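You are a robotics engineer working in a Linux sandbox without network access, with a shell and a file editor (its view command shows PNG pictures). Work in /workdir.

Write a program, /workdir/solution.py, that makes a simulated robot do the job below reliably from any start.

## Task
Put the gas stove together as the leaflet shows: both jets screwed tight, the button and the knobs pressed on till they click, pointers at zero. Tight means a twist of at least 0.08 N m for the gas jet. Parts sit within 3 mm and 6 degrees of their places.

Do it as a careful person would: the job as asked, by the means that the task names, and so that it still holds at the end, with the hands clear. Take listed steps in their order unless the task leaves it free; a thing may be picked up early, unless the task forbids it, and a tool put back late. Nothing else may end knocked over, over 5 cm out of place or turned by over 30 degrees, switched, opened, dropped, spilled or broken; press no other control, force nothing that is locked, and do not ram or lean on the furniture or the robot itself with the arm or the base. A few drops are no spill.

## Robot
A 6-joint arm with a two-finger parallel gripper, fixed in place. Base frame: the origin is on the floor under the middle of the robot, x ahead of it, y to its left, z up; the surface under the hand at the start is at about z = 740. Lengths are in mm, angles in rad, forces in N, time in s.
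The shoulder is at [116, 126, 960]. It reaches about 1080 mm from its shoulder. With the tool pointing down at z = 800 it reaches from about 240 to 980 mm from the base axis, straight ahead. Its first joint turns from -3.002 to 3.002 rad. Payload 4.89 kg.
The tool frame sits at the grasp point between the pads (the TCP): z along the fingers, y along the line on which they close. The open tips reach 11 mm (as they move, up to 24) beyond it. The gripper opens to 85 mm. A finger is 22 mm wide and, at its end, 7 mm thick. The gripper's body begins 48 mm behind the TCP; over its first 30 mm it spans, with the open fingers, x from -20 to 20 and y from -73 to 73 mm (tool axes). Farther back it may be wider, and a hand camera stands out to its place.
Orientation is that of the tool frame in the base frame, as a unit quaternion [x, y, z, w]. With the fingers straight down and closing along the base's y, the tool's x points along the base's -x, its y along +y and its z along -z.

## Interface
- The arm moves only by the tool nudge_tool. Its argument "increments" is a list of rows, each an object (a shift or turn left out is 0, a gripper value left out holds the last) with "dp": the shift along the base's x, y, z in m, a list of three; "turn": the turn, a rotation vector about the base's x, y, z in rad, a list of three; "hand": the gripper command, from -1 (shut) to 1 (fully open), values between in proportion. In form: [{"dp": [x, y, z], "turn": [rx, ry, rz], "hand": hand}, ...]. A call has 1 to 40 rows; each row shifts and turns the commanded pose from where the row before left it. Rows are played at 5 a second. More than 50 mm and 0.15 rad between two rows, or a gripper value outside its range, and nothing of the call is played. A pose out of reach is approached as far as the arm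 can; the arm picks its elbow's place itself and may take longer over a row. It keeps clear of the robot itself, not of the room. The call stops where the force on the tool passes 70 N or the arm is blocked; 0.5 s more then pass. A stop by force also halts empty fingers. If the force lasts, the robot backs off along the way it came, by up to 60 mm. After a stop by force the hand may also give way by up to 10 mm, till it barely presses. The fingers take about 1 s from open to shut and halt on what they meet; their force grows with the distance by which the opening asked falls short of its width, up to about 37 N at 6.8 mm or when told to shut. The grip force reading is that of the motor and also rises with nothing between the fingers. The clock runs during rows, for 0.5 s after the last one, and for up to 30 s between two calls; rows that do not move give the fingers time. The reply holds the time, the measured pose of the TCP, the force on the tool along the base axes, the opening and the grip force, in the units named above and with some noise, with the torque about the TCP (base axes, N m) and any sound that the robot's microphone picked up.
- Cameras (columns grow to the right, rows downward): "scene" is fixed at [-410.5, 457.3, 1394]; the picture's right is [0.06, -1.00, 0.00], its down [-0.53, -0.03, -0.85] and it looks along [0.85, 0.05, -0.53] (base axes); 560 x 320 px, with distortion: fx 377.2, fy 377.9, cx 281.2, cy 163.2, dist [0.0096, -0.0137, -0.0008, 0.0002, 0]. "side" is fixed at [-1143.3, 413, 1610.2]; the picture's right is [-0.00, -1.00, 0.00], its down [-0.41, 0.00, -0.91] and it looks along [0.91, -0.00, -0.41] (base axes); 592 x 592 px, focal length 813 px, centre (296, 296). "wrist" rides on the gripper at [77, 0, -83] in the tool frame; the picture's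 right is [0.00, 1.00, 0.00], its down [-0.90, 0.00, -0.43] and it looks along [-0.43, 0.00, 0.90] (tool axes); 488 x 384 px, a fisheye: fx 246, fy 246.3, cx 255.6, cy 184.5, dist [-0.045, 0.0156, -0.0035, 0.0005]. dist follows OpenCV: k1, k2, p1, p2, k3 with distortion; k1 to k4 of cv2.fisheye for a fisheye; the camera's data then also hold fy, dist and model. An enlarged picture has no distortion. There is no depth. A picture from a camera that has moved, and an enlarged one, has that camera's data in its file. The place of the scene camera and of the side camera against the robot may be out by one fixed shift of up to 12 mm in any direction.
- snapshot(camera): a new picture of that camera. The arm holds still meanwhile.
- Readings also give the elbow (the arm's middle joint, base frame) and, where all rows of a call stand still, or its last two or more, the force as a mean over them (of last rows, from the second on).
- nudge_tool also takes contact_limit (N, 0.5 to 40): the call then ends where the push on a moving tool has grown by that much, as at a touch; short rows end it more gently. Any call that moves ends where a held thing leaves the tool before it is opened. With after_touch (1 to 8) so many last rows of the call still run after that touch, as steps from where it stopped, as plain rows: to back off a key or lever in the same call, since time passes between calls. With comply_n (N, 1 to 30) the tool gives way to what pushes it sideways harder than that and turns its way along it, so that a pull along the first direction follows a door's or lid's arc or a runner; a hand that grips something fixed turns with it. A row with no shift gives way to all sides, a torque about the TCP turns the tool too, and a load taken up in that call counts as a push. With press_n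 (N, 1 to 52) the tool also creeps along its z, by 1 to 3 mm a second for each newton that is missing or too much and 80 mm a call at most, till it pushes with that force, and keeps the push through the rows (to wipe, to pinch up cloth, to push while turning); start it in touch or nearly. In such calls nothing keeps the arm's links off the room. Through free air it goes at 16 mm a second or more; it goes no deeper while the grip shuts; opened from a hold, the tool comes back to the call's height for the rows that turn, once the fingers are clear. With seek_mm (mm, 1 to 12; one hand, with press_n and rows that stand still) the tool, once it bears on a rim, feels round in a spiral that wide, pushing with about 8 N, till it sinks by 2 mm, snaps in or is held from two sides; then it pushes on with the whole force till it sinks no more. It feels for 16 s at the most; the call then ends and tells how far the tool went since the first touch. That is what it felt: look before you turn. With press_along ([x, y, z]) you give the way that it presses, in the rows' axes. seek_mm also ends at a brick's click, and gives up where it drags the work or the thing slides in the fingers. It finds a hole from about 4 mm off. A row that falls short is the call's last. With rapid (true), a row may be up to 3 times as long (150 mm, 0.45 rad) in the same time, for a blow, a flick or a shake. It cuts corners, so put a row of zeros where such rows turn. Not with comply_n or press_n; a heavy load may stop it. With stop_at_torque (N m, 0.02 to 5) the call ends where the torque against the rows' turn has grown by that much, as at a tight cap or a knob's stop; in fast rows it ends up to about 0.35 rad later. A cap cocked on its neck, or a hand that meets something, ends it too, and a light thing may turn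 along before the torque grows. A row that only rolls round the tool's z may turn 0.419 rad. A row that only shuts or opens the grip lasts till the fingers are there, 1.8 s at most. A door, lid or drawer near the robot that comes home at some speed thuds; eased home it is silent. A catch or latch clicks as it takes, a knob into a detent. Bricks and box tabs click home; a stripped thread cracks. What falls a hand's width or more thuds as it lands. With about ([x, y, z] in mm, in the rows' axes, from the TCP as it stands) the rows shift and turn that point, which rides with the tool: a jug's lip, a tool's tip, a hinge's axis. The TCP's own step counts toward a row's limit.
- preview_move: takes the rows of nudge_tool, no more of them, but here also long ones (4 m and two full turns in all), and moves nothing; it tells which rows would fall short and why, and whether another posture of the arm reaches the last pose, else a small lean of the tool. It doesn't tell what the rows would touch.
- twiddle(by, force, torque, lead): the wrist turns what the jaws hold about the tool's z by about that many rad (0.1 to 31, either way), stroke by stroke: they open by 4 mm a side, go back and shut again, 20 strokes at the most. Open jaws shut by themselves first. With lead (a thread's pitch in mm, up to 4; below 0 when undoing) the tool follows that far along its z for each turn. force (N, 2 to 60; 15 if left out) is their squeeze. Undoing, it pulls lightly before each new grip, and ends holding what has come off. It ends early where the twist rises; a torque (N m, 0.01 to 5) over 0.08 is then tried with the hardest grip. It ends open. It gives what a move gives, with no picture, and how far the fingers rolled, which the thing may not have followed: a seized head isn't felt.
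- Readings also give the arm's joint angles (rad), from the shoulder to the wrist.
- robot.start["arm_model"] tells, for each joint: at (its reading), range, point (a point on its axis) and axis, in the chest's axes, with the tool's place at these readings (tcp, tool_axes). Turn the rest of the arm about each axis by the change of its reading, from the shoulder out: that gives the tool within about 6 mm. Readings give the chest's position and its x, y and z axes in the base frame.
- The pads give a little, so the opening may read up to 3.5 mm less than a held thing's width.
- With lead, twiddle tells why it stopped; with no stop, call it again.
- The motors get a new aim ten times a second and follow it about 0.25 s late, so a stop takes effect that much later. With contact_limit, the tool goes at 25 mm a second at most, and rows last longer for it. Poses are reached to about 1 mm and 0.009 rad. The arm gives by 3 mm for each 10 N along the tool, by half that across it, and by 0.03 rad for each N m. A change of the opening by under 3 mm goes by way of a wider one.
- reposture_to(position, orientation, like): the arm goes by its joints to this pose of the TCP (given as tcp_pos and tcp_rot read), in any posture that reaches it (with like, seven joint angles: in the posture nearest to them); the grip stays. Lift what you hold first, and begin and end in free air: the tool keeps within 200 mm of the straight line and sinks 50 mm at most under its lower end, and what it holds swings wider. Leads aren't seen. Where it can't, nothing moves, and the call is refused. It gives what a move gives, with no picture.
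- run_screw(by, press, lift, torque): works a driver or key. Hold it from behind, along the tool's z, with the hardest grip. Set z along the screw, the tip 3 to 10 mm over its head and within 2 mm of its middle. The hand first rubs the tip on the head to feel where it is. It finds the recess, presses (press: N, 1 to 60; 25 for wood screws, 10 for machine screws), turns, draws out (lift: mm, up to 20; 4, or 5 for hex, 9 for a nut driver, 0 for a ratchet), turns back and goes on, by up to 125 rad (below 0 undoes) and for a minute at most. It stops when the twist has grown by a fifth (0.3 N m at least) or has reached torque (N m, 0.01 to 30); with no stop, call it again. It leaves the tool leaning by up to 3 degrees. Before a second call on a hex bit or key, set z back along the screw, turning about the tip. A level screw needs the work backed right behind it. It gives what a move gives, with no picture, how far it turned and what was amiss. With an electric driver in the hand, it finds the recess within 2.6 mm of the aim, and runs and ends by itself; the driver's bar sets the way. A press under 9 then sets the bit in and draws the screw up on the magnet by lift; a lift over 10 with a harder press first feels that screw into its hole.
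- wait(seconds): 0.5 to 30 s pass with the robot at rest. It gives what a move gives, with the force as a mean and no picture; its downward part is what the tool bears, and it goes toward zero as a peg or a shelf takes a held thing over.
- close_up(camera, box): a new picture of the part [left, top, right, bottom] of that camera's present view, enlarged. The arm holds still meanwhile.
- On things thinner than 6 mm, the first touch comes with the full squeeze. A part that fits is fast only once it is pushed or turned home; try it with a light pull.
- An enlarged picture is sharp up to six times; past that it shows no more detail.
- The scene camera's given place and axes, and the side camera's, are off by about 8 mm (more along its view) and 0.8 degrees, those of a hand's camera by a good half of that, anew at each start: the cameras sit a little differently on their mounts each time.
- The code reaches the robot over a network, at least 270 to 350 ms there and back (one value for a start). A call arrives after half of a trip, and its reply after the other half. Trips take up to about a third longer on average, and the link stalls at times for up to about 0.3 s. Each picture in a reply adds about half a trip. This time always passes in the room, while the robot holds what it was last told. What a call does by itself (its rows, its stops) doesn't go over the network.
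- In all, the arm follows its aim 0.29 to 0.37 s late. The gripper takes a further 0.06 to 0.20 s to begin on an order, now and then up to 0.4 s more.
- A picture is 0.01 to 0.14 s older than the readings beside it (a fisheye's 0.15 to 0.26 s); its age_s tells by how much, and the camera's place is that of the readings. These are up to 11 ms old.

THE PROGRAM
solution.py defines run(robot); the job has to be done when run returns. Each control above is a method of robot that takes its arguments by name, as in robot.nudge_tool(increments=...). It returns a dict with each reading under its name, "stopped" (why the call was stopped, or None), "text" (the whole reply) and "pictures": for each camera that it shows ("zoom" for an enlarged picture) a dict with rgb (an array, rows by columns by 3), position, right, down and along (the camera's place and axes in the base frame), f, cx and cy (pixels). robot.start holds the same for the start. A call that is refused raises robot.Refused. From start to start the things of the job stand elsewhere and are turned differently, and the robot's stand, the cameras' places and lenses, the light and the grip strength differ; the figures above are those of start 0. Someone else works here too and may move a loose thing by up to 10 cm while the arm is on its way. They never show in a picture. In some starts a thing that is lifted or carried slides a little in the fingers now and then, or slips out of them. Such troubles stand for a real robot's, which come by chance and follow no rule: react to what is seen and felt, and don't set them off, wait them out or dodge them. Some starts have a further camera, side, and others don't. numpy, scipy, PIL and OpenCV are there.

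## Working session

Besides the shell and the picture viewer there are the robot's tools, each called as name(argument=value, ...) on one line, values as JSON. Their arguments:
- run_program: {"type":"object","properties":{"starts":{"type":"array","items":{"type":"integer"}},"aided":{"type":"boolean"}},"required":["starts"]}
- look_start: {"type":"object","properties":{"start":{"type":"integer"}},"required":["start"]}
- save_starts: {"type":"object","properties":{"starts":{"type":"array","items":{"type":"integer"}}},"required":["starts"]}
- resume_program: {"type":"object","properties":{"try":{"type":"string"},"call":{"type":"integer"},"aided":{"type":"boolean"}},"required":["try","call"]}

Start 0 reads:
time: 0.0
tcp_pos: [623.5, -103.5, 1044.7]
tcp_rot: [0.0, 1.0, 0.0, 0.0]
wrist_force: [0.5, 0.3, -0.3]
wrist_torque: [0.0, -0.04, -0.02]
width: 85.3
finger_force: 0.0
joint angles: [-0.417, 0.18, 0.0, 1.627, 1.806, 1.571, -0.417]
elbow: [131.7, -23.3, 1377.1]
chest position: [-0.2, 0.1, 959.8]
chest axes: [[1.0, 0.0, 0.0], [0.0, 1.0, 0.0], [0.0, 0.0, 1.0]]
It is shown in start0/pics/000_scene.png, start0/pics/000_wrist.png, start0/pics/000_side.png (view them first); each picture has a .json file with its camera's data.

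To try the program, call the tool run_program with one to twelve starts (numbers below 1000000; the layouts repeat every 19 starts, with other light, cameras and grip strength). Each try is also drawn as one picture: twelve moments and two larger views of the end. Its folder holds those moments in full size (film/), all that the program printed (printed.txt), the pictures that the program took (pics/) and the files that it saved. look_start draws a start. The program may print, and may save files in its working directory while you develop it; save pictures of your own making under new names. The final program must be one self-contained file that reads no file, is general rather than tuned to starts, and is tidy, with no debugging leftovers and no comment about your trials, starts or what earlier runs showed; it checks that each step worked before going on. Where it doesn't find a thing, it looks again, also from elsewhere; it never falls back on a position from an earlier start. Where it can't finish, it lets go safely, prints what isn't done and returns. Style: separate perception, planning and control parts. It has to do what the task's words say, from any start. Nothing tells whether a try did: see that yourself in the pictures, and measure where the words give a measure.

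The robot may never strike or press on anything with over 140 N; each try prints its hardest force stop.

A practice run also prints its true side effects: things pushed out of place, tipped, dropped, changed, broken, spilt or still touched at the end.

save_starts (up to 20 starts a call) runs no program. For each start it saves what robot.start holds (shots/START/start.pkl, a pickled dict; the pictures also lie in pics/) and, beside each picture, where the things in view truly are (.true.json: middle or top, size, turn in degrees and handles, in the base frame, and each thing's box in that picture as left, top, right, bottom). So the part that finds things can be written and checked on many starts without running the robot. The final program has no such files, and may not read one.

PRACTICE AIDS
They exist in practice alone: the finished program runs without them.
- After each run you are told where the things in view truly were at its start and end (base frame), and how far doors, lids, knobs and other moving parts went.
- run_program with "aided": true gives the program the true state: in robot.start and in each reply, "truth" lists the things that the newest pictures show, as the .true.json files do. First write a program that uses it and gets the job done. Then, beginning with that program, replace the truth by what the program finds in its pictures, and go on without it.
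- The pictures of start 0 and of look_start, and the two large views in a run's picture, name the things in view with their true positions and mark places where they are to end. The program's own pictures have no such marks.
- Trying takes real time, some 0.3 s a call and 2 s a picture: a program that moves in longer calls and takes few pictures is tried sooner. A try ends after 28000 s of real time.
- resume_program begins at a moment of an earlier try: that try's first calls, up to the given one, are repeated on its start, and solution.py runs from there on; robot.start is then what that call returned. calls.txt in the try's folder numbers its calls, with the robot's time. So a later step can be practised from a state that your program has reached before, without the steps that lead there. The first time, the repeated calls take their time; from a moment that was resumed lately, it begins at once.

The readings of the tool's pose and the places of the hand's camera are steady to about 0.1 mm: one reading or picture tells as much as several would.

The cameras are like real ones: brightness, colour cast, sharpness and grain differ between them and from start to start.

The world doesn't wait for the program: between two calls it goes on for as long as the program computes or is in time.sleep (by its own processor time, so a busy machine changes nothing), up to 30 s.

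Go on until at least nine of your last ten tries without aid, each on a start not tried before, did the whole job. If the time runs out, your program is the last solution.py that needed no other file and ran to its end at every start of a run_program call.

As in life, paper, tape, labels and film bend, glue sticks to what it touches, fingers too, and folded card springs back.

```bash
cd /workdir; ls -laR . | head -60; nproc; free -g; python3 -c "import cv2, scipy, numpy; print(cv2.__version__, scipy.__version__, numpy.__version__)"
```

```text
.:
total 16
drwxr-xr-x  4 agent agent 4096 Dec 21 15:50 .
drwxr-xr-x 22 root  root  4096 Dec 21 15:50 ..
drwxr-xr-x  2 agent agent 4096 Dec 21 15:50 pics
drwxr-xr-x  3 agent agent 4096 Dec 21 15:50 start0

./pics:
total 8
drwxr-xr-x 2 agent agent 4096 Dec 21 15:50 .
drwxr-xr-x 4 agent agent 4096 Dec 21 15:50 ..

./start0:
total 12
drwxr-xr-x 3 agent agent 4096 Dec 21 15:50 .
drwxr-xr-x 4 agent agent 4096 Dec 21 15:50 ..
drwxr-xr-x 2 agent agent 4096 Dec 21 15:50 pics

./start0/pics:
total 972
drwxr-xr-x 2 agent agent   4096 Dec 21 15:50 .
drwxr-xr-x 3 agent agent   4096 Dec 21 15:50 ..
-rw-r--r-- 1 agent agent    276 Jan  1  1970 000_scene.json
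-rw-r--r-- 1 agent agent 273417 Jan  1  1970 000_scene.png
-rw-r--r-- 1 agent agent    195 Jan  1  1970 000_side.json
-rw-r--r-- 1 agent agent 462192 Jan  1  1970 000_side.png
-rw-r--r-- 1 agent agent    272 Jan  1  1970 000_wrist.json
-rw-r--r-- 1 agent agent 234035 Jan  1  1970 000_wrist.png
2
               total        used        free      shared  buff/cache   available
Mem:               3           0           3           0           0           3
Swap:              0           0           0
4.12.0 1.16.1 2.3.5
```

View /workdir/start0/pics/000_scene.png

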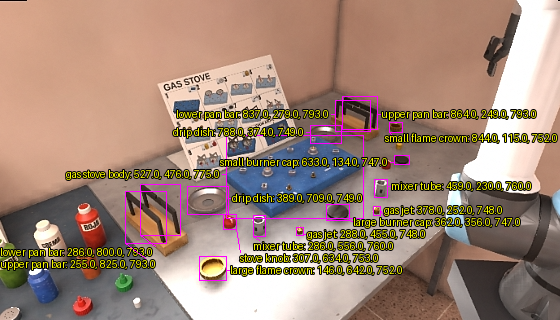

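View /workdir/start0/pics/000_wrist.png

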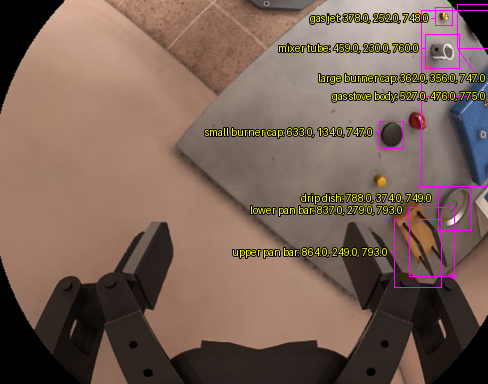

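View /workdir/start0/pics/000_side.png

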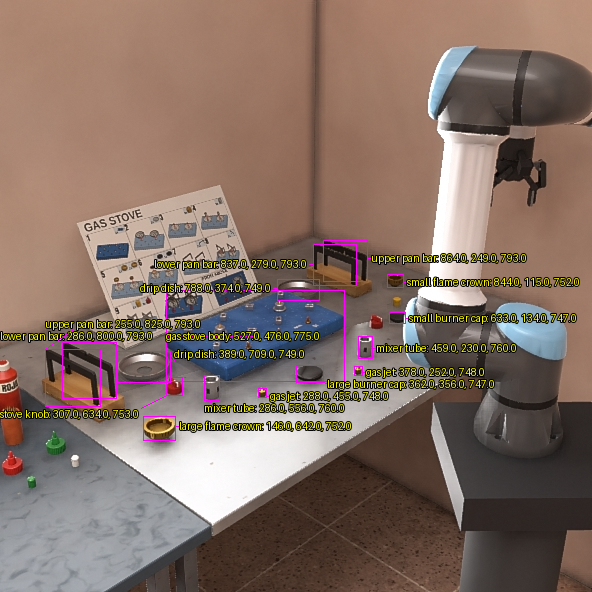

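save_starts(starts=[0,1,2,3,4,5,6,7,8,9,10,11,12,13,14,15,16,17,18])

```text
shots/0: start.pkl, pics/000_scene.true.json, pics/000_wrist.true.json, pics/000_side.true.json
shots/1: start.pkl, pics/000_scene.true.json, pics/000_wrist.true.json, pics/000_side.true.json
shots/2: start.pkl, pics/000_scene.true.json, pics/000_wrist.true.json, pics/000_side.true.json
shots/3: start.pkl, pics/000_scene.true.json, pics/000_wrist.true.json, pics/000_side.true.json
shots/4: start.pkl, pics/000_scene.true.json, pics/000_wrist.true.json, pics/000_side.true.json
shots/5: start.pkl, pics/000_scene.true.json, pics/000_wrist.true.json, pics/000_side.true.json
shots/6: start.pkl, pics/000_scene.true.json, pics/000_wrist.true.json, pics/000_side.true.json
shots/7: start.pkl, pics/000_scene.true.json, pics/000_wrist.true.json, pics/000_side.true.json
shots/8: start.pkl, pics/000_scene.true.json, pics/000_wrist.true.json, pics/000_side.true.json
shots/9: start.pkl, pics/000_scene.true.json, pics/000_wrist.true.json, pics/000_side.true.json
shots/10: start.pkl, pics/000_scene.true.json, pics/000_wrist.true.json, pics/000_side.true.json
shots/11: start.pkl, pics/000_scene.true.json, pics/000_wrist.true.json, pics/000_side.true.json
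shots/12: start.pkl, pics/000_scene.true.json, pics/000_wrist.true.json, pics/000_side.true.json
shots/13: start.pkl, pics/000_scene.true.json, pics/000_wrist.true.json, pics/000_side.true.json
shots/14: start.pkl, pics/000_scene.true.json, pics/000_wrist.true.json, pics/000_side.true.json
shots/15: start.pkl, pics/000_scene.true.json, pics/000_wrist.true.json, pics/000_side.true.json
shots/16: start.pkl, pics/000_scene.true.json, pics/000_wrist.true.json, pics/000_side.true.json
shots/17: start.pkl, pics/000_scene.true.json, pics/000_wrist.true.json, pics/000_side.true.json
shots/18: start.pkl, pics/000_scene.true.json, pics/000_wrist.true.json, pics/000_side.true.json
```

```bash
cd /workdir; cat start0/pics/*.json; ls -R shots | head -30; cat shots/0/pics/*scene*.true.json
```

```text
{"position": [-410.5, 457.3, 1394.0], "right": [0.0562, -0.9984, 0.0], "down": [-0.5304, -0.0299, -0.8472], "along": [0.8459, 0.0476, -0.5313], "f": 377.2, "cx": 281.2, "cy": 163.2, "fy": 377.9, "dist": [0.0096, -0.0137, -0.0008, 0.0002, 0], "model": "radial", "age_s": 0.035}{"position": [-1143.3, 413.0, 1610.2], "right": [-0.0008, -1.0, 0.0], "down": [-0.4131, 0.0003, -0.9107], "along": [0.9107, -0.0007, -0.4131], "f": 813.3, "cx": 296.0, "cy": 296.0, "age_s": 0.07}{"position": [547.1, -102.7, 1125.8], "right": [0.0014, 1.0, -0.0001], "down": [0.9024, -0.0012, 0.4307], "along": [0.4307, -0.0007, -0.9024], "f": 246.0, "cx": 255.6, "cy": 184.5, "fy": 246.3, "dist": [-0.045, 0.0156, -0.0035, 0.0005], "model": "fisheye", "age_s": 0.181}shots:
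0
1
10
11
12
13
14
15
16
17
18
2
3
4
5
6
7
8
9

shots/0:
pics
start.pkl

shots/0/pics:
000_scene.json
000_scene.png
000_scene.true.json
000_side.json
{"time_s": 0.0, "things": [{"name": "gas stove body", "centre": [527.0, 476.0, 775.0], "size": [360.0, 227.0, 70.0], "yaw": -47.0, "tilt": 0, "foot_top_z": [740.0, 810.0], "box": [226, 135, 363, 218]}, {"name": "drip dish", "centre": [389.0, 709.0, 749.0], "size": [110.0, 110.0, 19.0], "yaw": -42.0, "tilt": 0, "foot_top_z": [740.0, 759.0], "box": [187, 186, 228, 214]}, {"name": "mixer tube", "centre": [286.0, 556.0, 760.0], "size": [30.0, 29.0, 40.0], "yaw": 157.0, "tilt": 0, "foot_top_z": [740.0, 780.0], "box": [253, 215, 265, 236]}, {"name": "large flame crown", "centre": [146.0, 642.0, 752.0], "size": [58.0, 58.0, 24.0], "yaw": 115.0, "tilt": 0, "foot_top_z": [740.0, 764.0], "box": [199, 256, 226, 280]}, {"name": "large burner cap", "centre": [362.0, 356.0, 747.0], "size": [58.0, 57.0, 14.0], "yaw": -82.0, "tilt": 0, "foot_top_z": [740.0, 754.0], "box": [326, 204, 349, 220]}, {"name": "lower pan bar", "centre": [286.0, 800.0, 793.0], "size": [153.0, 6.0, 95.0], "yaw": 50.0, "tilt": 0, "foot_top_z": [746.0, 841.0], "box": [140, 184, 180, 235]}, {"name": "upper pan bar", "centre": [255.0, 825.0, 793.0], "size": [153.0, 6.0, 95.0], "yaw": 50.0, "tilt": 0, "foot_top_z": [746.0, 841.0], "box": [125, 191, 166, 243]}, {"name": "drip dish", "centre": [788.0, 374.0, 749.0], "size": [110.0, 110.0, 19.0], "yaw": -46.0, "tilt": 0, "foot_top_z": [740.0, 759.0], "box": [310, 125, 341, 143]}, {"name": "mixer tube", "centre": [459.0, 230.0, 760.0], "size": [30.0, 29.0, 40.0], "yaw": 89.0, "tilt": 0, "foot_top_z": [740.0, 780.0], "box": [374, 179, 387, 197]}, {"name": "small flame crown", "centre": [844.0, 115.0, 752.0], "size": [44.0, 44.0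, 24.0], "yaw": -178.0, "tilt": 0, "foot_top_z": [740.0, 764.0], "box": [389, 122, 402, 132]}, {"name": "small burner cap", "centre": [633.0, 134.0, 747.0], "size": [44.0, 43.0, 14.0], "yaw": -33.0, "tilt": 0, "foot_top_z": [740.0, 754.0], "box": [394, 155, 409, 164]}, {"name": "lower pan bar", "centre": [837.0, 279.0, 793.0], "size": [153.0, 6.0, 95.0], "yaw": 42.0, "tilt": 0, "foot_top_z": [746.0, 841.0], "box": [335, 100, 370, 131]}, {"name": "upper pan bar", "centre": [864.0, 249.0, 793.0], "size": [153.0, 6.0, 95.0], "yaw": 42.0, "tilt": 0, "foot_top_z": [746.0, 841.0], "box": [342, 96, 377, 129]}, {"name": "gas jet", "centre": [288.0, 455.0, 748.0], "size": [18.0, 18.0, 16.0], "yaw": 13.0, "tilt": 0, "foot_top_z": [740.0, 756.0], "box": [296, 227, 303, 235]}, {"name": "stove knob", "centre": [307.0, 634.0, 753.0], "size": [32.0, 31.0, 26.0], "yaw": -53.0, "tilt": 0, "foot_top_z": [740.0, 766.0], "box": [223, 214, 236, 229]}, {"name": "gas jet", "centre": [378.0, 252.0, 748.0], "size": [18.0, 18.0, 16.0], "yaw": 139.0, "tilt": 0, "foot_top_z": [740.0, 756.0], "box": [373, 206, 380, 215]}]}
```

```bash
cd /workdir; python3 -c "
import pickle, numpy as np
d=pickle.load(open('shots/0/start.pkl','rb'))
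for k,v in d.items():
    if k!='pictures': print(k, ':', v)
for k,v in d['pictures'].items():
    print(k,{a:(b if a!='rgb' else b.shape) for a,b in v.items()})
"
python3 - <<'E'
import pickle, numpy as np, cv2
ims=[]
for s in range(19):
    d=pickle.load(open(f'/workdir/shots/{s}/start.pkl','rb'))
    p=d['pictures']
    print(s,{k:(v['rgb'].shape[:2],round(v['f']),v.get('model')) for k,v in p.items()}, d['tcp_pos'], p['scene']['position'])
    im=p['scene']['rgb']
    im=cv2.resize(im,(560,int(560*im.shape[0]/im.shape[1])))
    c=np.zeros((420,560,3),np.uint8); c[:min(420,im.shape[0])]=im[:420]
    cv2.putText(c,str(s),(5,25),0,1,(255,255,0),2)
    ims.append(c)
ims.append(ims[0]*0)
cv2.imwrite('/workdir/pics/m1.png',np.vstack([np.hstack(ims[i*3:i*3+3]) for i in range(3)])[:,:,::-1])
cv2.imwrite('/workdir/pics/m2.png',np.vstack([np.hstack(ims[i*3:i*3+3]) for i in range(3,6)])[:,:,::-1])
E
```

```text
stopped : None
text : time: 0.0
tcp_pos: [623.5, -103.5, 1044.7]
tcp_rot: [0.0, 1.0, 0.0, 0.0]
wrist_force: [0.5, 0.3, -0.3]
wrist_torque: [0.0, -0.04, -0.02]
width: 85.3
finger_force: 0.0
joint angles: [-0.417, 0.18, 0.0, 1.627, 1.806, 1.571, -0.417]
elbow: [131.7, -23.3, 1377.1]
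chest position: [-0.2, 0.1, 959.8]
chest axes: [[1.0, 0.0, 0.0], [0.0, 1.0, 0.0], [0.0, 0.0, 1.0]]
time : 0.0
tcp_pos : [623.5, -103.5, 1044.7]
tcp_rot : [0.0, 1.0, 0.0, 0.0]
wrist_force : [0.5, 0.3, -0.3]
wrist_torque : [0.0, -0.04, -0.02]
width : 85.3
finger_force : 0.0
joint angles : [-0.417, 0.18, 0.0, 1.627, 1.806, 1.571, -0.417]
elbow : [131.7, -23.3, 1377.1]
chest position : [-0.2, 0.1, 959.8]
chest axes : [[1.0, 0.0, 0.0], [0.0, 1.0, 0.0], [0.0, 0.0, 1.0]]
arm_model : {'at': [-0.41748, 0.17994, 0.0, 1.62647, 1.80659, 1.5708, -0.41748], 'range': [[-2.96706, 2.96706], [-1.65806, 1.95477], [0.0, 0.0], [0.03491, 2.86234], [-1.15192, 4.76475], [-2.96706, 2.96706], [-3.05433, 3.05433]], 'point': [[60.0, 0.0, 0.0], [115.9, 126.2, 0.0], [115.9, 126.2, 0.0], [132.4, -24.4, 418.1], [480.8, -179.0, 326.6], [532.3, -62.9, 326.6], [623.7, -103.4, 226.6]], 'axis': [[0.0, 0.0, 1.0], [0.4054, 0.9141, 0.0], [0.0, 0.0, 0.0], [0.4054, 0.9141, 0.0], [-0.4054, -0.9141, 0.0], [-0.9141, 0.4054, -0.0002], [0.0002, 0.0, -1.0]], 'slides': [False, False, False, False, False, False, False], 'tcp': [623.8, -103.4, 84.6], 'tool_axes': [[-1.0, 0.0, -0.0002], [0.0, 1.0, 0.0], [0.0002, 0.0, -1.0]]}
scene {'position': array([-410.5,  457.3, 1394. ]), 'right': array([ 0.0562, -0.9984,  0.    ]), 'down': array([-0.5304, -0.0299, -0.8472]), 'along': array([ 0.8459,  0.0476, -0.5313]), 'f': 377.2, 'cx': 281.2, 'cy': 163.2, 'fy': 377.9, 'dist': array([ 0.0096, -0.0137, -0.0008,  0.0002,  0.    ]), 'model': 'radial', 'age_s': 0.035, 'rgb': (320, 560, 3)}
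wrist {'position': array([ 547.1, -102.7, 1125.8]), 'right': array([ 1.4e-03,  1.0e+00, -1.0e-04]), 'down': array([ 0.9024, -0.0012,  0.4307]), 'along': array([ 4.307e-01, -7.000e-04, -9.024e-01]), 'f': 246.0, 'cx': 255.6, 'cy': 184.5, 'fy': 246.3, 'dist': array([-0.045 ,  0.0156, -0.0035,  0.0005]), 'model': 'fisheye', 'age_s': 0.181, 'rgb': (384, 488, 3)}
side {'position': array([-1143.3,   413. ,  1610.2]), 'right': array([-8.e-04, -1.e+00,  0.e+00]), 'down': array([-4.131e-01,  3.000e-04, -9.107e-01]), 'along': array([ 9.107e-01, -7.000e-04, -4.131e-01]), 'f': 813.3, 'cx': 296.0, 'cy': 296.0, 'age_s': 0.07, 'rgb': (592, 592, 3)}
0 {'scene': ((320, 560), 377, 'radial'), 'wrist': ((384, 488), 246, 'fisheye'), 'side': ((592, 592), 813, None)} [623.5, -103.5, 1044.7] [-410.5  457.3 1394. ]
1 {'scene': ((320, 560), 270, 'radial'), 'wrist': ((384, 488), 246, 'fisheye'), 'side': ((592, 592), 575, None)} [236.8, -496.3, 1026.2] [ 224.5  359.4 1701.9]
2 {'scene': ((320, 560), 386, 'radial'), 'wrist': ((384, 488), 246, 'fisheye'), 'side': ((592, 592), 813, None)} [449.9, -100.4, 1002.1] [-451.6  528.9 1840.7]
3 {'scene': ((320, 560), 390, 'radial'), 'wrist': ((384, 488), 246, 'fisheye'), 'side': ((592, 592), 813, None)} [541.9, 143.4, 1063.5] [-484.9  882.9 1794.2]
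4 {'scene': ((320, 560), 353, 'radial'), 'wrist': ((384, 488), 246, 'fisheye'), 'side': ((592, 592), 813, None)} [521.6, -222.9, 1048.5] [ 181.4  941.5 1420.4]
5 {'scene': ((320, 560), 429, 'radial'), 'wrist': ((384, 488), 246, 'fisheye'), 'side': ((592, 592), 813, None)} [519.9, 248.5, 1001.8] [-105.6  489.4 1482.6]
6 {'scene': ((320, 560), 335, 'radial'), 'wrist': ((384, 488), 246, 'fisheye'), 'side': ((592, 592), 813, None)} [466.8, -132.9, 1000.5] [ 231.8  714.  1429.1]
7 {'scene': ((320, 560), 354, 'radial'), 'wrist': ((384, 488), 246, 'fisheye'), 'side': ((592, 592), 813, None)} [74.8, 511.5, 1005.5] [-528.4  147.3 1612.2]
8 {'scene': ((320, 560), 345, 'radial'), 'wrist': ((384, 488), 246, 'fisheye'), 'side': ((592, 592), 742, None)} [559.7, -30.4, 1047.2] [-328.7  466.  1526.5]
9 {'scene': ((320, 560), 429, 'radial'), 'wrist': ((384, 488), 246, 'fisheye'), 'side': ((592, 592), 518, None)} [539.8, 150.8, 1018.4] [-105.8 1234.8 1845.7]
10 {'scene': ((320, 560), 341, 'radial'), 'wrist': ((384, 488), 246, 'fisheye'), 'side': ((592, 592), 556, None)} [559.9, -25.5, 1052.2] [  55.7  529.4 1618.8]
11 {'scene': ((320, 560), 428, 'radial'), 'wrist': ((384, 488), 246, 'fisheye'), 'side': ((592, 592), 813, None)} [392.4, 234.4, 1097.8] [  25.8  661.6 1469.3]
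12 {'scene': ((320, 560), 401, 'radial'), 'wrist': ((384, 488), 246, 'fisheye'), 'side': ((592, 592), 813, None)} [235.1, 467.8, 1078.5] [-384.6  545.1 1436.8]
13 {'scene': ((320, 560), 314, 'radial'), 'wrist': ((384, 488), 246, 'fisheye'), 'side': ((592, 592), 813, None)} [570.7, 248.2, 1065.1] [-346.   596.2 1460. ]
14 {'scene': ((320, 560), 390, 'radial'), 'wrist': ((384, 488), 246, 'fisheye'), 'side': ((592, 592), 662, None)} [613.0, -123.1, 1053.1] [ 232.   487.2 1757.1]
15 {'scene': ((320, 560), 429, 'radial'), 'wrist': ((384, 488), 246, 'fisheye'), 'side': ((592, 592), 813, None)} [453.5, -273.3, 1035.1] [1031.7  670.9 1625.6]
16 {'scene': ((320, 560), 284, 'radial'), 'wrist': ((384, 488), 246, 'fisheye'), 'side': ((592, 592), 793, None)} [537.5, 157.9, 1106.0] [-346.7  401.7 1538. ]
17 {'scene': ((320, 560), 328, 'radial'), 'wrist': ((384, 488), 246, 'fisheye'), 'side': ((592, 592), 574, None)} [524.6, 197.0, 1035.2] [-122.1  551.6 1752.3]
18 {'scene': ((320, 560), 429, 'radial'), 'wrist': ((384, 488), 246, 'fisheye'), 'side': ((592, 592), 813, None)} [310.1, -456.1, 1069.1] [  23.6 1079.2 1552.6]
```

View /workdir/pics/m1.png

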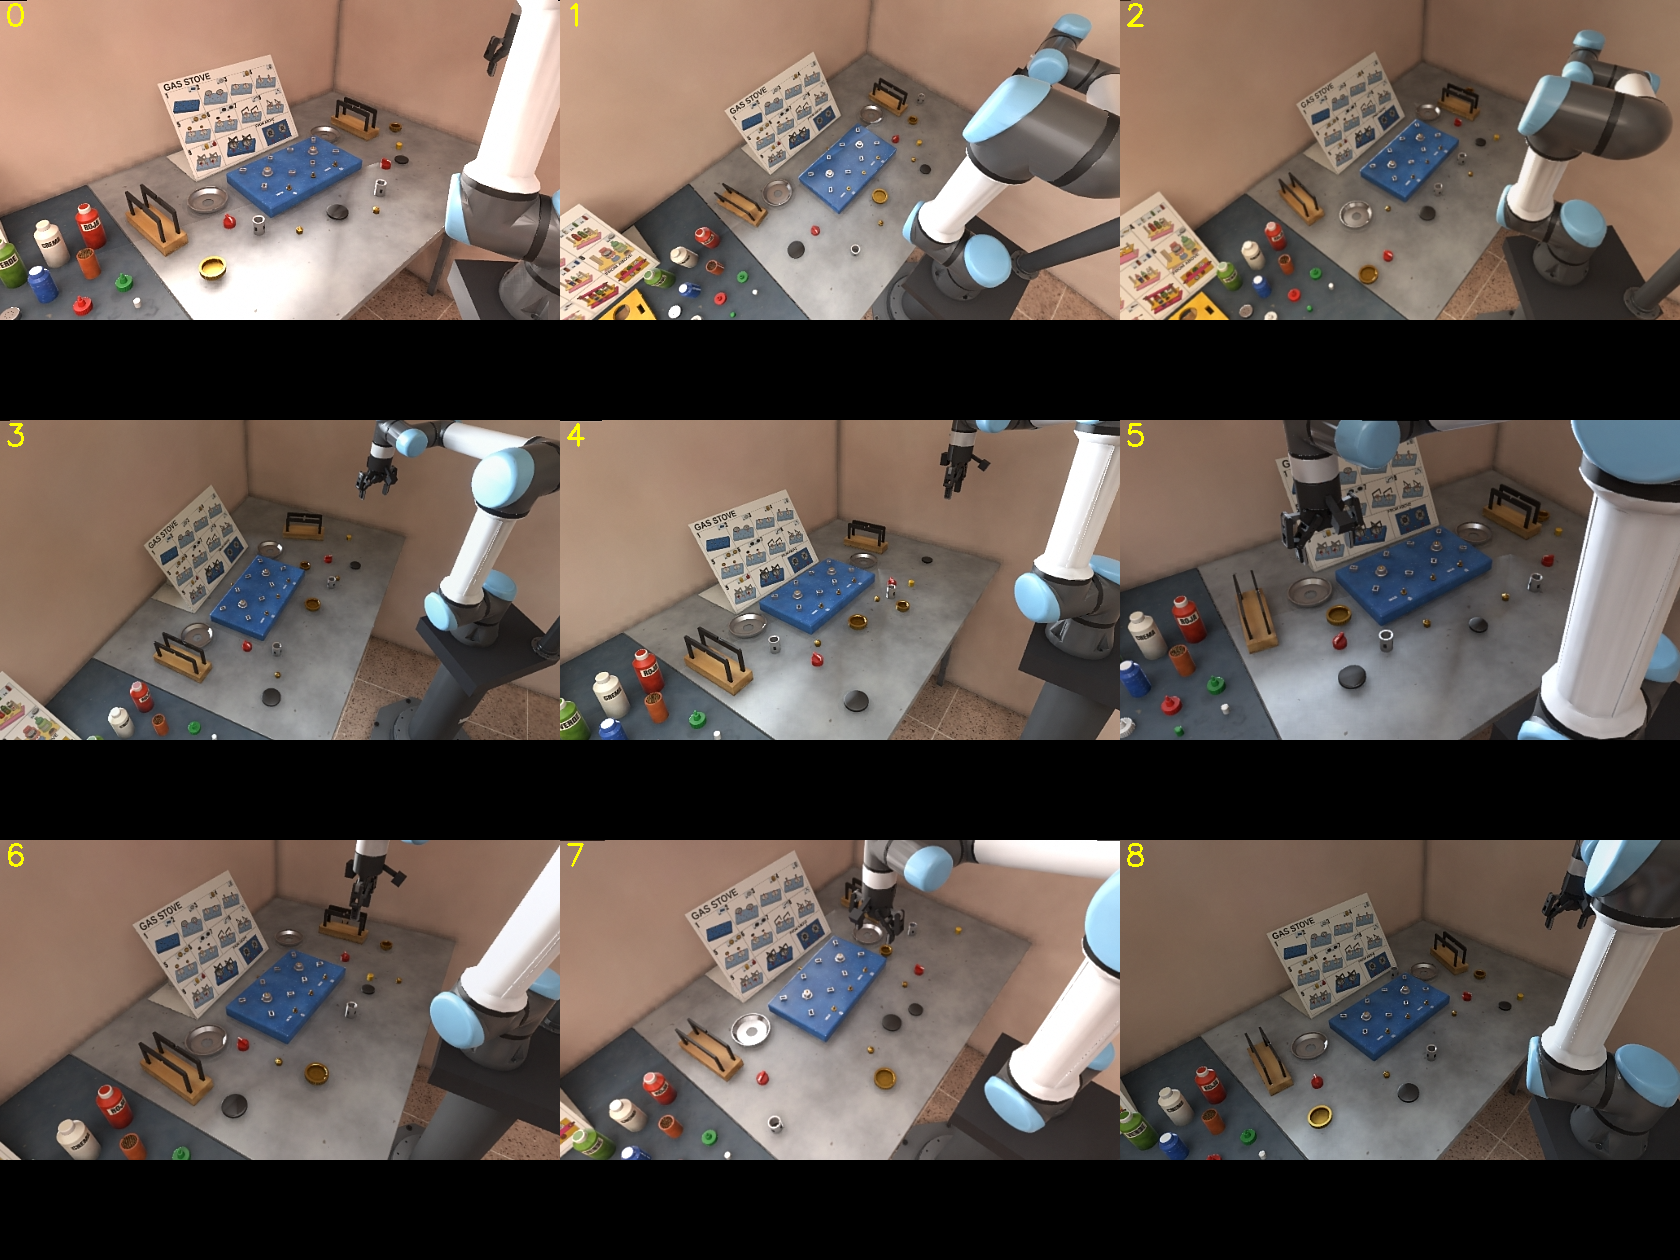

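```bash
cd /workdir; python3 - <<'E'
import json, glob, numpy as np
for s in range(19):
    th={}
    for f in glob.glob(f'shots/{s}/pics/*.true.json'):
        for t in json.load(open(f))['things']:
            th[(t['name'],tuple(t['centre']))]=t
    b=[t for t in th.values() if t['name']=='gas stove body'][0]
    a=np.radians(b['yaw']); R=np.array([[np.cos(a),np.sin(a)],[-np.sin(a),np.cos(a)]])
    print('== start',s,b['centre'],b['yaw'],b['size'], 'robot in stove frame', (R@(-np.array(b['centre'][:2]))).round())
    out=[]
    for k in sorted(th):
        t=th[k]
        if t is b: continue
        p=R@(np.array(t['centre'][:2])-b['centre'][:2])
        out.append(f"{t['name'].replace(' ','_')[:13]}({p[0]:.0f},{p[1]:.0f};{(t['yaw']-b['yaw']+180)%360-180:.0f};r{np.hypot(*t['centre'][:2]):.0f})")
    print(' '.join(out))
E
```

```text
== start 0 [527.0, 476.0, 775.0] -47.0 [360.0, 227.0, 70.0] robot in stove frame [ -11. -710.]
drip_dish(-265,58;5;r809) drip_dish(253,121;1;r872) gas_jet(-148,-189;60;r538) gas_jet(62,-262;-174;r454) large_burner_(-25,-203;-35;r508) large_flame_c(-381,-165;162;r658) lower_pan_bar(-401,45;97;r850) lower_pan_bar(355,92;89;r882) mixer_tube(-223,-122;-156;r625) mixer_tube(134,-218;136;r513) small_burner_(322,-156;14;r647) small_flame_c(480,-14;-131;r852) stove_knob(-266,-53;-6;r704) upper_pan_bar(-441,39;97;r864) upper_pan_bar(396,92;89;r899)
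== start 1 [587.0, -83.0, 775.0] -88.0 [360.0, 227.0, 70.0] robot in stove frame [-103. -584.]
drip_dish(280,91;-8;r776) drip_dish(-267,124;-3;r727) gas_jet(-104,-246;1;r338) gas_jet(204,-187;-96;r501) large_burner_(-370,-81;-176;r569) large_flame_c(-26,-181;-131;r410) lower_pan_bar(372,80;90;r817) lower_pan_bar(-372,180;101;r810) mixer_tube(-242,-237;-145;r374) mixer_tube(504,-30;-14;r822) small_burner_(194,-248;172;r449) small_flame_c(371,-72;13;r698) stove_knob(-279,-85;-14;r529) upper_pan_bar(412,81;90;r841) upper_pan_bar(-411,172;101;r816)
== start 2 [573.0, 373.0, 775.0] -44.0 [360.0, 227.0, 70.0] robot in stove frame [-153. -666.]
drip_dish(-318,-9;4;r678) drip_dish(277,103;-1;r882) gas_jet(-230,-78;179;r593) gas_jet(80,-225;176;r499) large_burner_(-166,-197;-112;r470) large_flame_c(-463,-186;-145;r572) lower_pan_bar(-377,172;81;r868) lower_pan_bar(362,11;91;r851) mixer_tube(-67,-174;56;r500) mixer_tube(115,-163;-128;r570) small_burner_(250,-171;-84;r639) small_flame_c(507,32;-106;r961) stove_knob(-374,-191;0;r524) upper_pan_bar(-417,178;81;r885) upper_pan_bar(402,13;91;r877)
== start 3 [488.0, 604.0, 775.0] -46.0 [360.0, 227.0, 70.0] robot in stove frame [  95. -771.]
drip_dish(-255,100;3;r939) drip_dish(267,86;-8;r874) gas_jet(-270,-211;152;r669) gas_jet(230,-232;-145;r555) large_burner_(-349,-227;-119;r702) large_flame_c(47,-199;95;r573) lower_pan_bar(-344,79;89;r956) lower_pan_bar(417,-3;109;r832) mixer_tube(-192,-170;-2;r666) mixer_tube(182,-222;149;r556) small_burner_(332,-272;-149;r552) small_flame_c(229,-91;-106;r692) stove_knob(-217,-73;-26;r764) upper_pan_bar(-384,80;89;r977) upper_pan_bar(455,10;109;r859)
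== start 4 [788.0, 171.0, 775.0] -90.0 [360.0, 227.0, 70.0] robot in stove frame [ 171. -788.]
drip_dish(291,4;17;r801) drip_dish(-252,70;-1;r957) gas_jet(96,-170;-37;r623) gas_jet(-190,-143;98;r739) large_burner_(-297,-339;-177;r649) large_flame_c(-57,-191;165;r639) lower_pan_bar(-397,0;91;r971) lower_pan_bar(400,70;96;r888) mixer_tube(143,-196;-114;r593) mixer_tube(-274,-60;134;r853) small_burner_(447,-197;-23;r652) small_flame_c(95,-263;-36;r530) stove_knob(-244,-183;-15;r734) upper_pan_bar(-437,-1;91;r995) upper_pan_bar(440,74;96;r903)
== start 5 [629.0, -23.0, 775.0] -87.0 [360.0, 227.0, 70.0] robot in stove frame [ -56. -627.]
drip_dish(262,42;-3;r741) drip_dish(-253,94;-3;r748) gas_jet(130,-209;-109;r457) gas_jet(-84,-163;84;r465) large_burner_(-304,-191;-45;r502) large_flame_c(-240,-26;-3;r628) lower_pan_bar(382,23;92;r784) lower_pan_bar(-379,77;78;r775) mixer_tube(219,-225;162;r487) mixer_tube(-198,-161;-46;r487) small_burner_(6,-240;115;r392) small_flame_c(495,-20;26;r819) stove_knob(-277,-93;-63;r578) upper_pan_bar(422,25;92;r808) upper_pan_bar(-419,85;78;r799)
== start 6 [609.0, 17.0, 775.0] -94.0 [360.0, 227.0, 70.0] robot in stove frame [  59. -606.]
drip_dish(-284,74;2;r762) drip_dish(282,171;13;r809) gas_jet(260,-267;112;r394) gas_jet(-234,-123;152;r566) large_burner_(-393,-108;-159;r674) large_flame_c(-221,-223;102;r475) lower_pan_bar(415,15;95;r716) lower_pan_bar(-386,59;88;r801) mixer_tube(29,-199;-103;r408) mixer_tube(508,40;-39;r787) small_burner_(159,-200;-22;r418) small_flame_c(428,-161;-34;r579) stove_knob(-240,-13;173;r665) upper_pan_bar(455,19;95;r740) upper_pan_bar(-426,60;88;r825)
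== start 7 [28.0, 633.0, 775.0] 6.0 [360.0, 227.0, 70.0] robot in stove frame [ -94. -627.]
drip_dish(-259,96;-1;r741) drip_dish(280,16;-8;r743) gas_jet(-130,-229;151;r399) gas_jet(139,-203;-10;r484) large_burner_(-18,-234;77;r400) large_flame_c(-191,-303;89;r338) lower_pan_bar(-359,135;88;r807) lower_pan_bar(383,106;81;r874) mixer_tube(-438,-138;-74;r597) mixer_tube(379,-112;-55;r699) small_burner_(64,-274;74;r386) small_flame_c(233,-82;173;r635) stove_knob(-358,-28;-77;r654) upper_pan_bar(-399,137;88;r823) upper_pan_bar(423,99;81;r891)
== start 8 [526.0, 483.0, 775.0] -45.0 [360.0, 227.0, 70.0] robot in stove frame [ -30. -713.]
drip_dish(-269,75;-8;r824) drip_dish(264,76;1;r842) gas_jet(-184,-168;107;r566) gas_jet(151,-154;-119;r588) large_burner_(-188,-253;-142;r487) large_flame_c(-394,-146;179;r674) lower_pan_bar(-374,88;79;r872) lower_pan_bar(375,63;71;r876) mixer_tube(-46,-216;175;r498) mixer_tube(171,146;-69;r882) small_burner_(298,-258;-178;r561) small_flame_c(385,-99;-60;r742) stove_knob(-333,-47;162;r732) upper_pan_bar(-414,95;79;r895) upper_pan_bar(413,49;71;r882)
== start 9 [586.0, -79.0, 775.0] -92.0 [360.0, 227.0, 70.0] robot in stove frame [ -59. -588.]
drip_dish(259,110;-79;r767) drip_dish(-268,115;2;r734) gas_jet(-164,-220;55;r383) gas_jet(236,-126;-104;r548) large_burner_(-320,-168;56;r495) large_flame_c(-279,-72;-115;r562) lower_pan_bar(355,110;89;r812) lower_pan_bar(-391,145;96;r806) mixer_tube(18,-209;-32;r387) mixer_tube(477,148;20;r910) small_burner_(255,-317;37;r415) small_flame_c(496,-54;-90;r770) stove_knob(-255,16;57;r636) upper_pan_bar(395,110;89;r833) upper_pan_bar(-431,141;96;r819)
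== start 10 [628.0, 30.0, 775.0] -92.0 [360.0, 227.0, 70.0] robot in stove frame [  52. -627.]
drip_dish(-273,11;-6;r716) drip_dish(261,60;-4;r718) gas_jet(98,-245;126;r385) gas_jet(-133,-155;1;r507) large_burner_(-342,-219;84;r566) large_flame_c(-56,-283;-50;r360) lower_pan_bar(-378,49;95;r801) lower_pan_bar(375,76;105;r773) mixer_tube(-225,-321;-44;r412) mixer_tube(532,-95;14;r716) small_burner_(338,-213;-160;r502) small_flame_c(467,-304;147;r526) stove_knob(-213,-179;110;r520) upper_pan_bar(-417,45;95;r819) upper_pan_bar(413,85;105;r798)
== start 11 [641.0, 66.0, 775.0] -89.0 [360.0, 227.0, 70.0] robot in stove frame [  55. -642.]
drip_dish(261,64;0;r736) drip_dish(-267,79;3;r789) gas_jet(236,-230;67;r450) gas_jet(-72,-220;-169;r441) large_burner_(-310,-94;-54;r659) large_flame_c(-128,-335;-121;r357) lower_pan_bar(-399,-13;92;r776) lower_pan_bar(375,1;94;r719) mixer_tube(-208,-228;31;r490) mixer_tube(125,-184;6;r463) small_burner_(378,-351;-54;r435) small_flame_c(-133,-218;-33;r464) stove_knob(-284,-17;11;r711) upper_pan_bar(-439,-14;92;r799) upper_pan_bar(415,4;94;r740)
== start 12 [601.0, 459.0, 775.0] -47.0 [360.0, 227.0, 70.0] robot in stove frame [ -74. -753.]
drip_dish(-328,68;6;r859) drip_dish(258,54;5;r873) gas_jet(-216,-325;170;r450) large_burner_(-318,-308;-15;r508) large_flame_c(-240,-49;0;r722) lower_pan_bar(-414,-71;92;r761) lower_pan_bar(352,58;86;r915) mixer_tube(43,-278;-38;r489) mixer_tube(-5,-189;25;r568) small_burner_(494,87;154;r1013) small_flame_c(314,-245;146;r639) stove_knob(-321,-64;-54;r731) stove_knob(305,-94;65;r760) upper_pan_bar(-453,-72;92;r779) upper_pan_bar(391,55;86;r932)
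== start 13 [525.0, 370.0, 775.0] 51.0 [360.0, 227.0, 70.0] robot in stove frame [-618.  175.]
drip_dish(200,244;-96;r821) drip_dish(162,-273;-99;r899) gas_jet(-3,320;129;r632) gas_jet(-51,-160;-81;r658) large_burner_(-159,408;36;r514) large_flame_c(49,175;76;r667) lower_pan_bar(217,363;-7;r856) lower_pan_bar(161,-385;-24;r960) mixer_tube(-39,217;162;r580) mixer_tube(-289,-231;-145;r523) small_burner_(-139,-465;64;r800) small_flame_c(36,-189;48;r749) stove_knob(-94,306;-86;r540) upper_pan_bar(222,403;-7;r870) upper_pan_bar(145,-422;-24;r969)
== start 14 [614.0, -30.0, 775.0] -90.0 [360.0, 227.0, 70.0] robot in stove frame [ -30. -614.]
drip_dish(260,53;0;r727) drip_dish(-276,86;-84;r742) gas_jet(-139,-256;38;r374) gas_jet(282,-73;-127;r625) large_burner_(-320,-129;135;r565) large_flame_c(-245,-24;0;r628) lower_pan_bar(355,48;95;r766) lower_pan_bar(-385,59;77;r761) mixer_tube(278,-293;-177;r445) mixer_tube(-70,-180;-109;r436) small_burner_(115,-187;129;r451) small_flame_c(489,72;-164;r860) stove_knob(-221,-115;132;r534) upper_pan_bar(395,51;95;r789) upper_pan_bar(-424,68;77;r788)
== start 15 [636.0, -394.0, 775.0] -135.0 [360.0, 227.0, 70.0] robot in stove frame [ 171. -728.]
drip_dish(266,132;0;r865) drip_dish(-276,130;-6;r968) gas_jet(147,-158;-46;r570) gas_jet(-165,-202;80;r625) large_burner_(-283,-218;50;r683) large_flame_c(-97,-175;-10;r615) lower_pan_bar(396,126;100;r883) lower_pan_bar(-366,57;90;r951) mixer_tube(134,-276;-102;r454) mixer_tube(100,-152;-158;r581) small_burner_(382,-246;-166;r526) small_flame_c(500,-173;-29;r645) stove_knob(-324,-100;132;r800) upper_pan_bar(436,133;100;r901) upper_pan_bar(-405,57;90;r974)
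== start 16 [416.0, 347.0, 775.0] -135.0 [360.0, 227.0, 70.0] robot in stove frame [540. -49.]
drip_dish(-161,-209;175;r719) drip_dish(98,209;-178;r511) gas_jet(93,-165;-55;r462) gas_jet(-124,176;163;r700) large_burner_(-283,-283;129;r855) large_flame_c(17,-348;67;r602) lower_pan_bar(-151,-462;172;r805) lower_pan_bar(-263,305;-163;r877) mixer_tube(170,-493;98;r577) mixer_tube(-226,37;156;r770) small_burner_(136,327;-65;r551) small_flame_c(43,425;-45;r686) stove_knob(-107,-324;27;r703) upper_pan_bar(-157,-502;172;r831) upper_pan_bar(-274,344;-163;r904)
== start 17 [557.0, 379.0, 775.0] -42.0 [360.0, 227.0, 70.0] robot in stove frame [-160. -654.]
drip_dish(-262,80;-12;r742) drip_dish(278,43;93;r823) gas_jet(-274,-147;-64;r520) gas_jet(249,-51;67;r729) large_burner_(-156,-199;-167;r456) large_flame_c(-244,-33;4;r627) lower_pan_bar(-368,67;87;r750) lower_pan_bar(375,51;87;r886) mixer_tube(-462,80;62;r794) mixer_tube(209,-281;51;r525) small_burner_(531,75;-173;r1005) small_flame_c(66,-196;-64;r511) stove_knob(-332,-172;37;r512) upper_pan_bar(-408,70;87;r765) upper_pan_bar(415,50;87;r910)
== start 18 [651.0, 83.0, 775.0] -89.0 [360.0, 227.0, 70.0] robot in stove frame [  72. -652.]
drip_dish(-264,36;-3;r766) drip_dish(282,109;-2;r790) gas_jet(198,-264;-126;r409) gas_jet(-287,-246;172;r542) large_burner_(6,-179;-12;r478) large_flame_c(-384,-163;-46;r668) lower_pan_bar(-367,4;79;r790) lower_pan_bar(393,19;98;r745) mixer_tube(-164,-211;37;r500) mixer_tube(419,-139;52;r619) small_burner_(363,-228;18;r514) small_flame_c(326,-134;28;r578) stove_knob(-304,-174;150;r608) upper_pan_bar(-407,12;79;r819) upper_pan_bar(434,25;98;r768)
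```

```bash
cd /workdir; cat > solution.py <<'E'
import numpy as np
def run(robot):
    r = robot.close_up(camera="side", box=[70,180,270,350])
    print(r['text'])
    print({k:(v if k!='rgb' else v.shape) for k,v in r['pictures']['zoom'].items()})
    r = robot.close_up(camera="side", box=[70,205,170,290])
    r = robot.close_up(camera="side", box=[150,180,250,265])
    r = robot.close_up(camera="side", box=[90,270,190,355])
    r = robot.close_up(camera="side", box=[170,245,270,330])
    r = robot.close_up(camera="side", box=[165,280,345,390])
    r = robot.close_up(camera="side", box=[30,320,200,450])
    print(robot.start.get('truth'))
    print([m for m in dir(robot) if not m.startswith('_')])
E
```

```text
(no output)
```

run_program(starts=[0], aided=true)

```text
start 0: the program ran to its end; ended at 4 s after 7 calls; force stops 0; side effects: none; picture: runs/002_start0/film.png
truly, at the start (base frame, mm): gas stove body middle [527.0, 476.0, 775.0], turned -47.0 degrees; drip dish middle [389.0, 709.0, 749.0], turned -42.0 degrees; mixer tube middle [286.0, 556.0, 760.0], turned 157.0 degrees; large flame crown middle [146.0, 642.0, 752.0], turned 115.0 degrees; large burner cap middle [362.0, 356.0, 747.0], turned -82.0 degrees; lower pan bar middle [286.0, 800.0, 793.0], turned 50.0 degrees; upper pan bar middle [255.0, 825.0, 793.0], turned 50.0 degrees; drip dish middle [788.0, 374.0, 749.0], turned -46.0 degrees; mixer tube middle [459.0, 230.0, 760.0], turned 89.0 degrees; small flame crown middle [844.0, 115.0, 752.0], turned -178.0 degrees; small burner cap middle [633.0, 134.0, 747.0], turned -33.0 degrees; lower pan bar middle [837.0, 279.0, 793.0], turned 42.0 degrees; upper pan bar middle [864.0, 249.0, 793.0], turned 42.0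 degrees; gas jet middle [288.0, 455.0, 748.0], turned 13.0 degrees; stove knob middle [307.0, 634.0, 753.0], turned -53.0 degrees; gas jet middle [378.0, 252.0, 748.0], turned 139.0 degrees
truly, at the end (base frame, mm): gas stove body middle [527.0, 476.0, 775.0], turned -47.0 degrees; drip dish middle [389.0, 709.0, 749.0], turned -42.0 degrees; mixer tube middle [286.0, 556.0, 760.0], turned 157.0 degrees; large flame crown middle [146.0, 642.0, 752.0], turned 115.0 degrees; large burner cap middle [362.0, 356.0, 747.0], turned -82.0 degrees; lower pan bar middle [286.0, 800.0, 793.0], turned 50.0 degrees; upper pan bar middle [255.0, 825.0, 793.0], turned 50.0 degrees; drip dish middle [788.0, 374.0, 749.0], turned -46.0 degrees; mixer tube middle [459.0, 230.0, 760.0], turned 89.0 degrees; small flame crown middle [844.0, 115.0, 752.0], turned -178.0 degrees; small burner cap middle [633.0, 134.0, 747.0], turned -33.0 degrees; lower pan bar middle [837.0, 279.0, 793.0], turned 42.0 degrees; upper pan bar middle [864.0, 249.0, 793.0], turned 42.0 degrees; gas jet middle [288.0, 455.0, 748.0], turned 13.0 degrees; stove knob middle [307.0, 634.0, 753.0], turned -53.0 degrees; gas jet middle [378.0, 252.0, 748.0], turned 139.0 degrees
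 -1.e+00,  0.e+00]), 'down': array([-4.131e-01,  3.000e-04, -9.107e-01]), 'along': array([ 9.107e-01, -7.000e-04, -4.131e-01]), 'f': 2407.2, 'cx': 669.0, 'cy': 387.8, 'age_s': 0.1, 'rgb': (592, 592, 3)}
[{'name': 'gas stove body', 'centre': [527.0, 476.0, 775.0], 'size': [360.0, 227.0, 70.0], 'yaw': -47.0, 'tilt': 0, 'foot_top_z': [740.0, 810.0]}, {'name': 'drip dish', 'centre': [389.0, 709.0, 749.0], 'size': [110.0, 110.0, 19.0], 'yaw': -42.0, 'tilt': 0, 'foot_top_z': [740.0, 759.0]}, {'name': 'mixer tube', 'centre': [286.0, 556.0, 760.0], 'size': [30.0, 29.0, 40.0], 'yaw': 157.0, 'tilt': 0, 'foot_top_z': [740.0, 780.0]}, {'name': 'large flame crown', 'centre': [146.0, 642.0, 752.0], 'size': [58.0, 58.0, 24.0], 'yaw': 115.0, 'tilt': 0, 'foot_top_z': [740.0, 764.0]}, {'name': 'large burner cap', 'centre': [362.0, 356.0, 747.0], 'size': [58.0, 57.0, 14.0], 'yaw': -82.0, 'tilt': 0, 'foot_top_z': [740.0, 754.0]}, {'name': 'lower pan bar', 'centre': [286.0, 800.0, 793.0], 'size': [153.0, 6.0, 95.0], 'yaw': 50.0, 'tilt': 0, 'foot_top_z': [746.0, 841.0]}, {'name': 'upper pan bar', 'centre': [255.0, 825.0, 793.0], 'size': [153.0, 6.0, 95.0], 'yaw': 50.0, 'tilt': 0, 'foot_top_z': [746.0, 841.0]}, {'name': 'drip dish', 'centre': [788.0, 374.0, 749.0], 'size': [110.0, 110.0, 19.0], 'yaw': -46.0, 'tilt': 0, 'foot_top_z': [740.0, 759.0]}, {'name': 'mixer tube', 'centre': [459.0, 230.0, 760.0], 'size': [30.0, 29.0, 40.0], 'yaw': 89.0, 'tilt': 0, 'foot_top_z': [740.0, 780.0]}, {'name': 'small flame crown', 'centre': [844.0, 115.0, 752.0], 'size': [44.0, 44.0, 24.0], 'yaw': -178.0, 'tilt': 0, 'foot_top_z': [740.0, 764.0]}, {'name': 'small burner cap', 'centre': [633.0, 134.0, 747.0], 'size': [44.0, 43.0, 14.0], 'yaw': -33.0, 'tilt': 0, 'foot_top_z': [740.0, 754.0]}, {'name': 'lower pan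 bar', 'centre': [837.0, 279.0, 793.0], 'size': [153.0, 6.0, 95.0], 'yaw': 42.0, 'tilt': 0, 'foot_top_z': [746.0, 841.0]}, {'name': 'upper pan bar', 'centre': [864.0, 249.0, 793.0], 'size': [153.0, 6.0, 95.0], 'yaw': 42.0, 'tilt': 0, 'foot_top_z': [746.0, 841.0]}, {'name': 'gas jet', 'centre': [288.0, 455.0, 748.0], 'size': [18.0, 18.0, 16.0], 'yaw': 13.0, 'tilt': 0, 'foot_top_z': [740.0, 756.0]}, {'name': 'stove knob', 'centre': [307.0, 634.0, 753.0], 'size': [32.0, 31.0, 26.0], 'yaw': -53.0, 'tilt': 0, 'foot_top_z': [740.0, 766.0]}, {'name': 'gas jet', 'centre': [378.0, 252.0, 748.0], 'size': [18.0, 18.0, 16.0], 'yaw': 139.0, 'tilt': 0, 'foot_top_z': [740.0, 756.0]}]
['Refused', 'start']
```

```bash
cd /workdir; ls -R runs | head -60; cat runs/002_start0/calls.txt; head -30 runs/002_start0/printed.txt | cut -c1-400
```

```text
runs:
002_start0

runs/002_start0:
calls.txt
film
film.png
pics
printed.txt
solution.py

runs/002_start0/film:
00_0s.png
01_0s.png
02_0s.png
03_0s.png
04_0s.png
05_0s.png
06_4s.png
07_4s.png
08_4s.png
09_4s.png
10_4s.png
11_4s.png

runs/002_start0/pics:
000_scene.json
000_scene.png
000_side.json
000_side.png
000_wrist.json
000_wrist.png
001_zoom.json
001_zoom.png
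002_zoom.json
002_zoom.png
003_zoom.json
003_zoom.png
004_zoom.json
004_zoom.png
005_zoom.json
005_zoom.png
006_zoom.json
006_zoom.png
007_zoom.json
007_zoom.png
1 0.2 s close_up
2 0.8 s close_up
3 1.4 s close_up
4 2.1 s close_up
5 2.7 s close_up
6 3.4 s close_up
7 4.0 s close_up
2.96 times; it has an f, cx and cy of its own
{'position': array([-1143.3,   413. ,  1610.2]), 'right': array([-8.e-04, -1.e+00,  0.e+00]), 'down': array([-4.131e-01,  3.000e-04, -9.107e-01]), 'along': array([ 9.107e-01, -7.000e-04, -4.131e-01]), 'f': 2407.2, 'cx': 669.0, 'cy': 387.8, 'age_s': 0.1, 'rgb': (592, 592, 3)}
[{'name': 'gas stove body', 'centre': [527.0, 476.0, 775.0], 'size': [360.0, 227.0, 70.0], 'yaw': -47.0, 'tilt': 0, 'foot_top_z': [740.0, 810.0]}, {'name': 'drip dish', 'centre': [389.0, 709.0, 749.0], 'size': [110.0, 110.0, 19.0], 'yaw': -42.0, 'tilt': 0, 'foot_top_z': [740.0, 759.0]}, {'name': 'mixer tube', 'centre': [286.0, 556.0, 760.0], 'size': [30.0, 29.0, 40.0], 'yaw': 157.0, 'tilt': 0, 'fo
['Refused', 'start']
```

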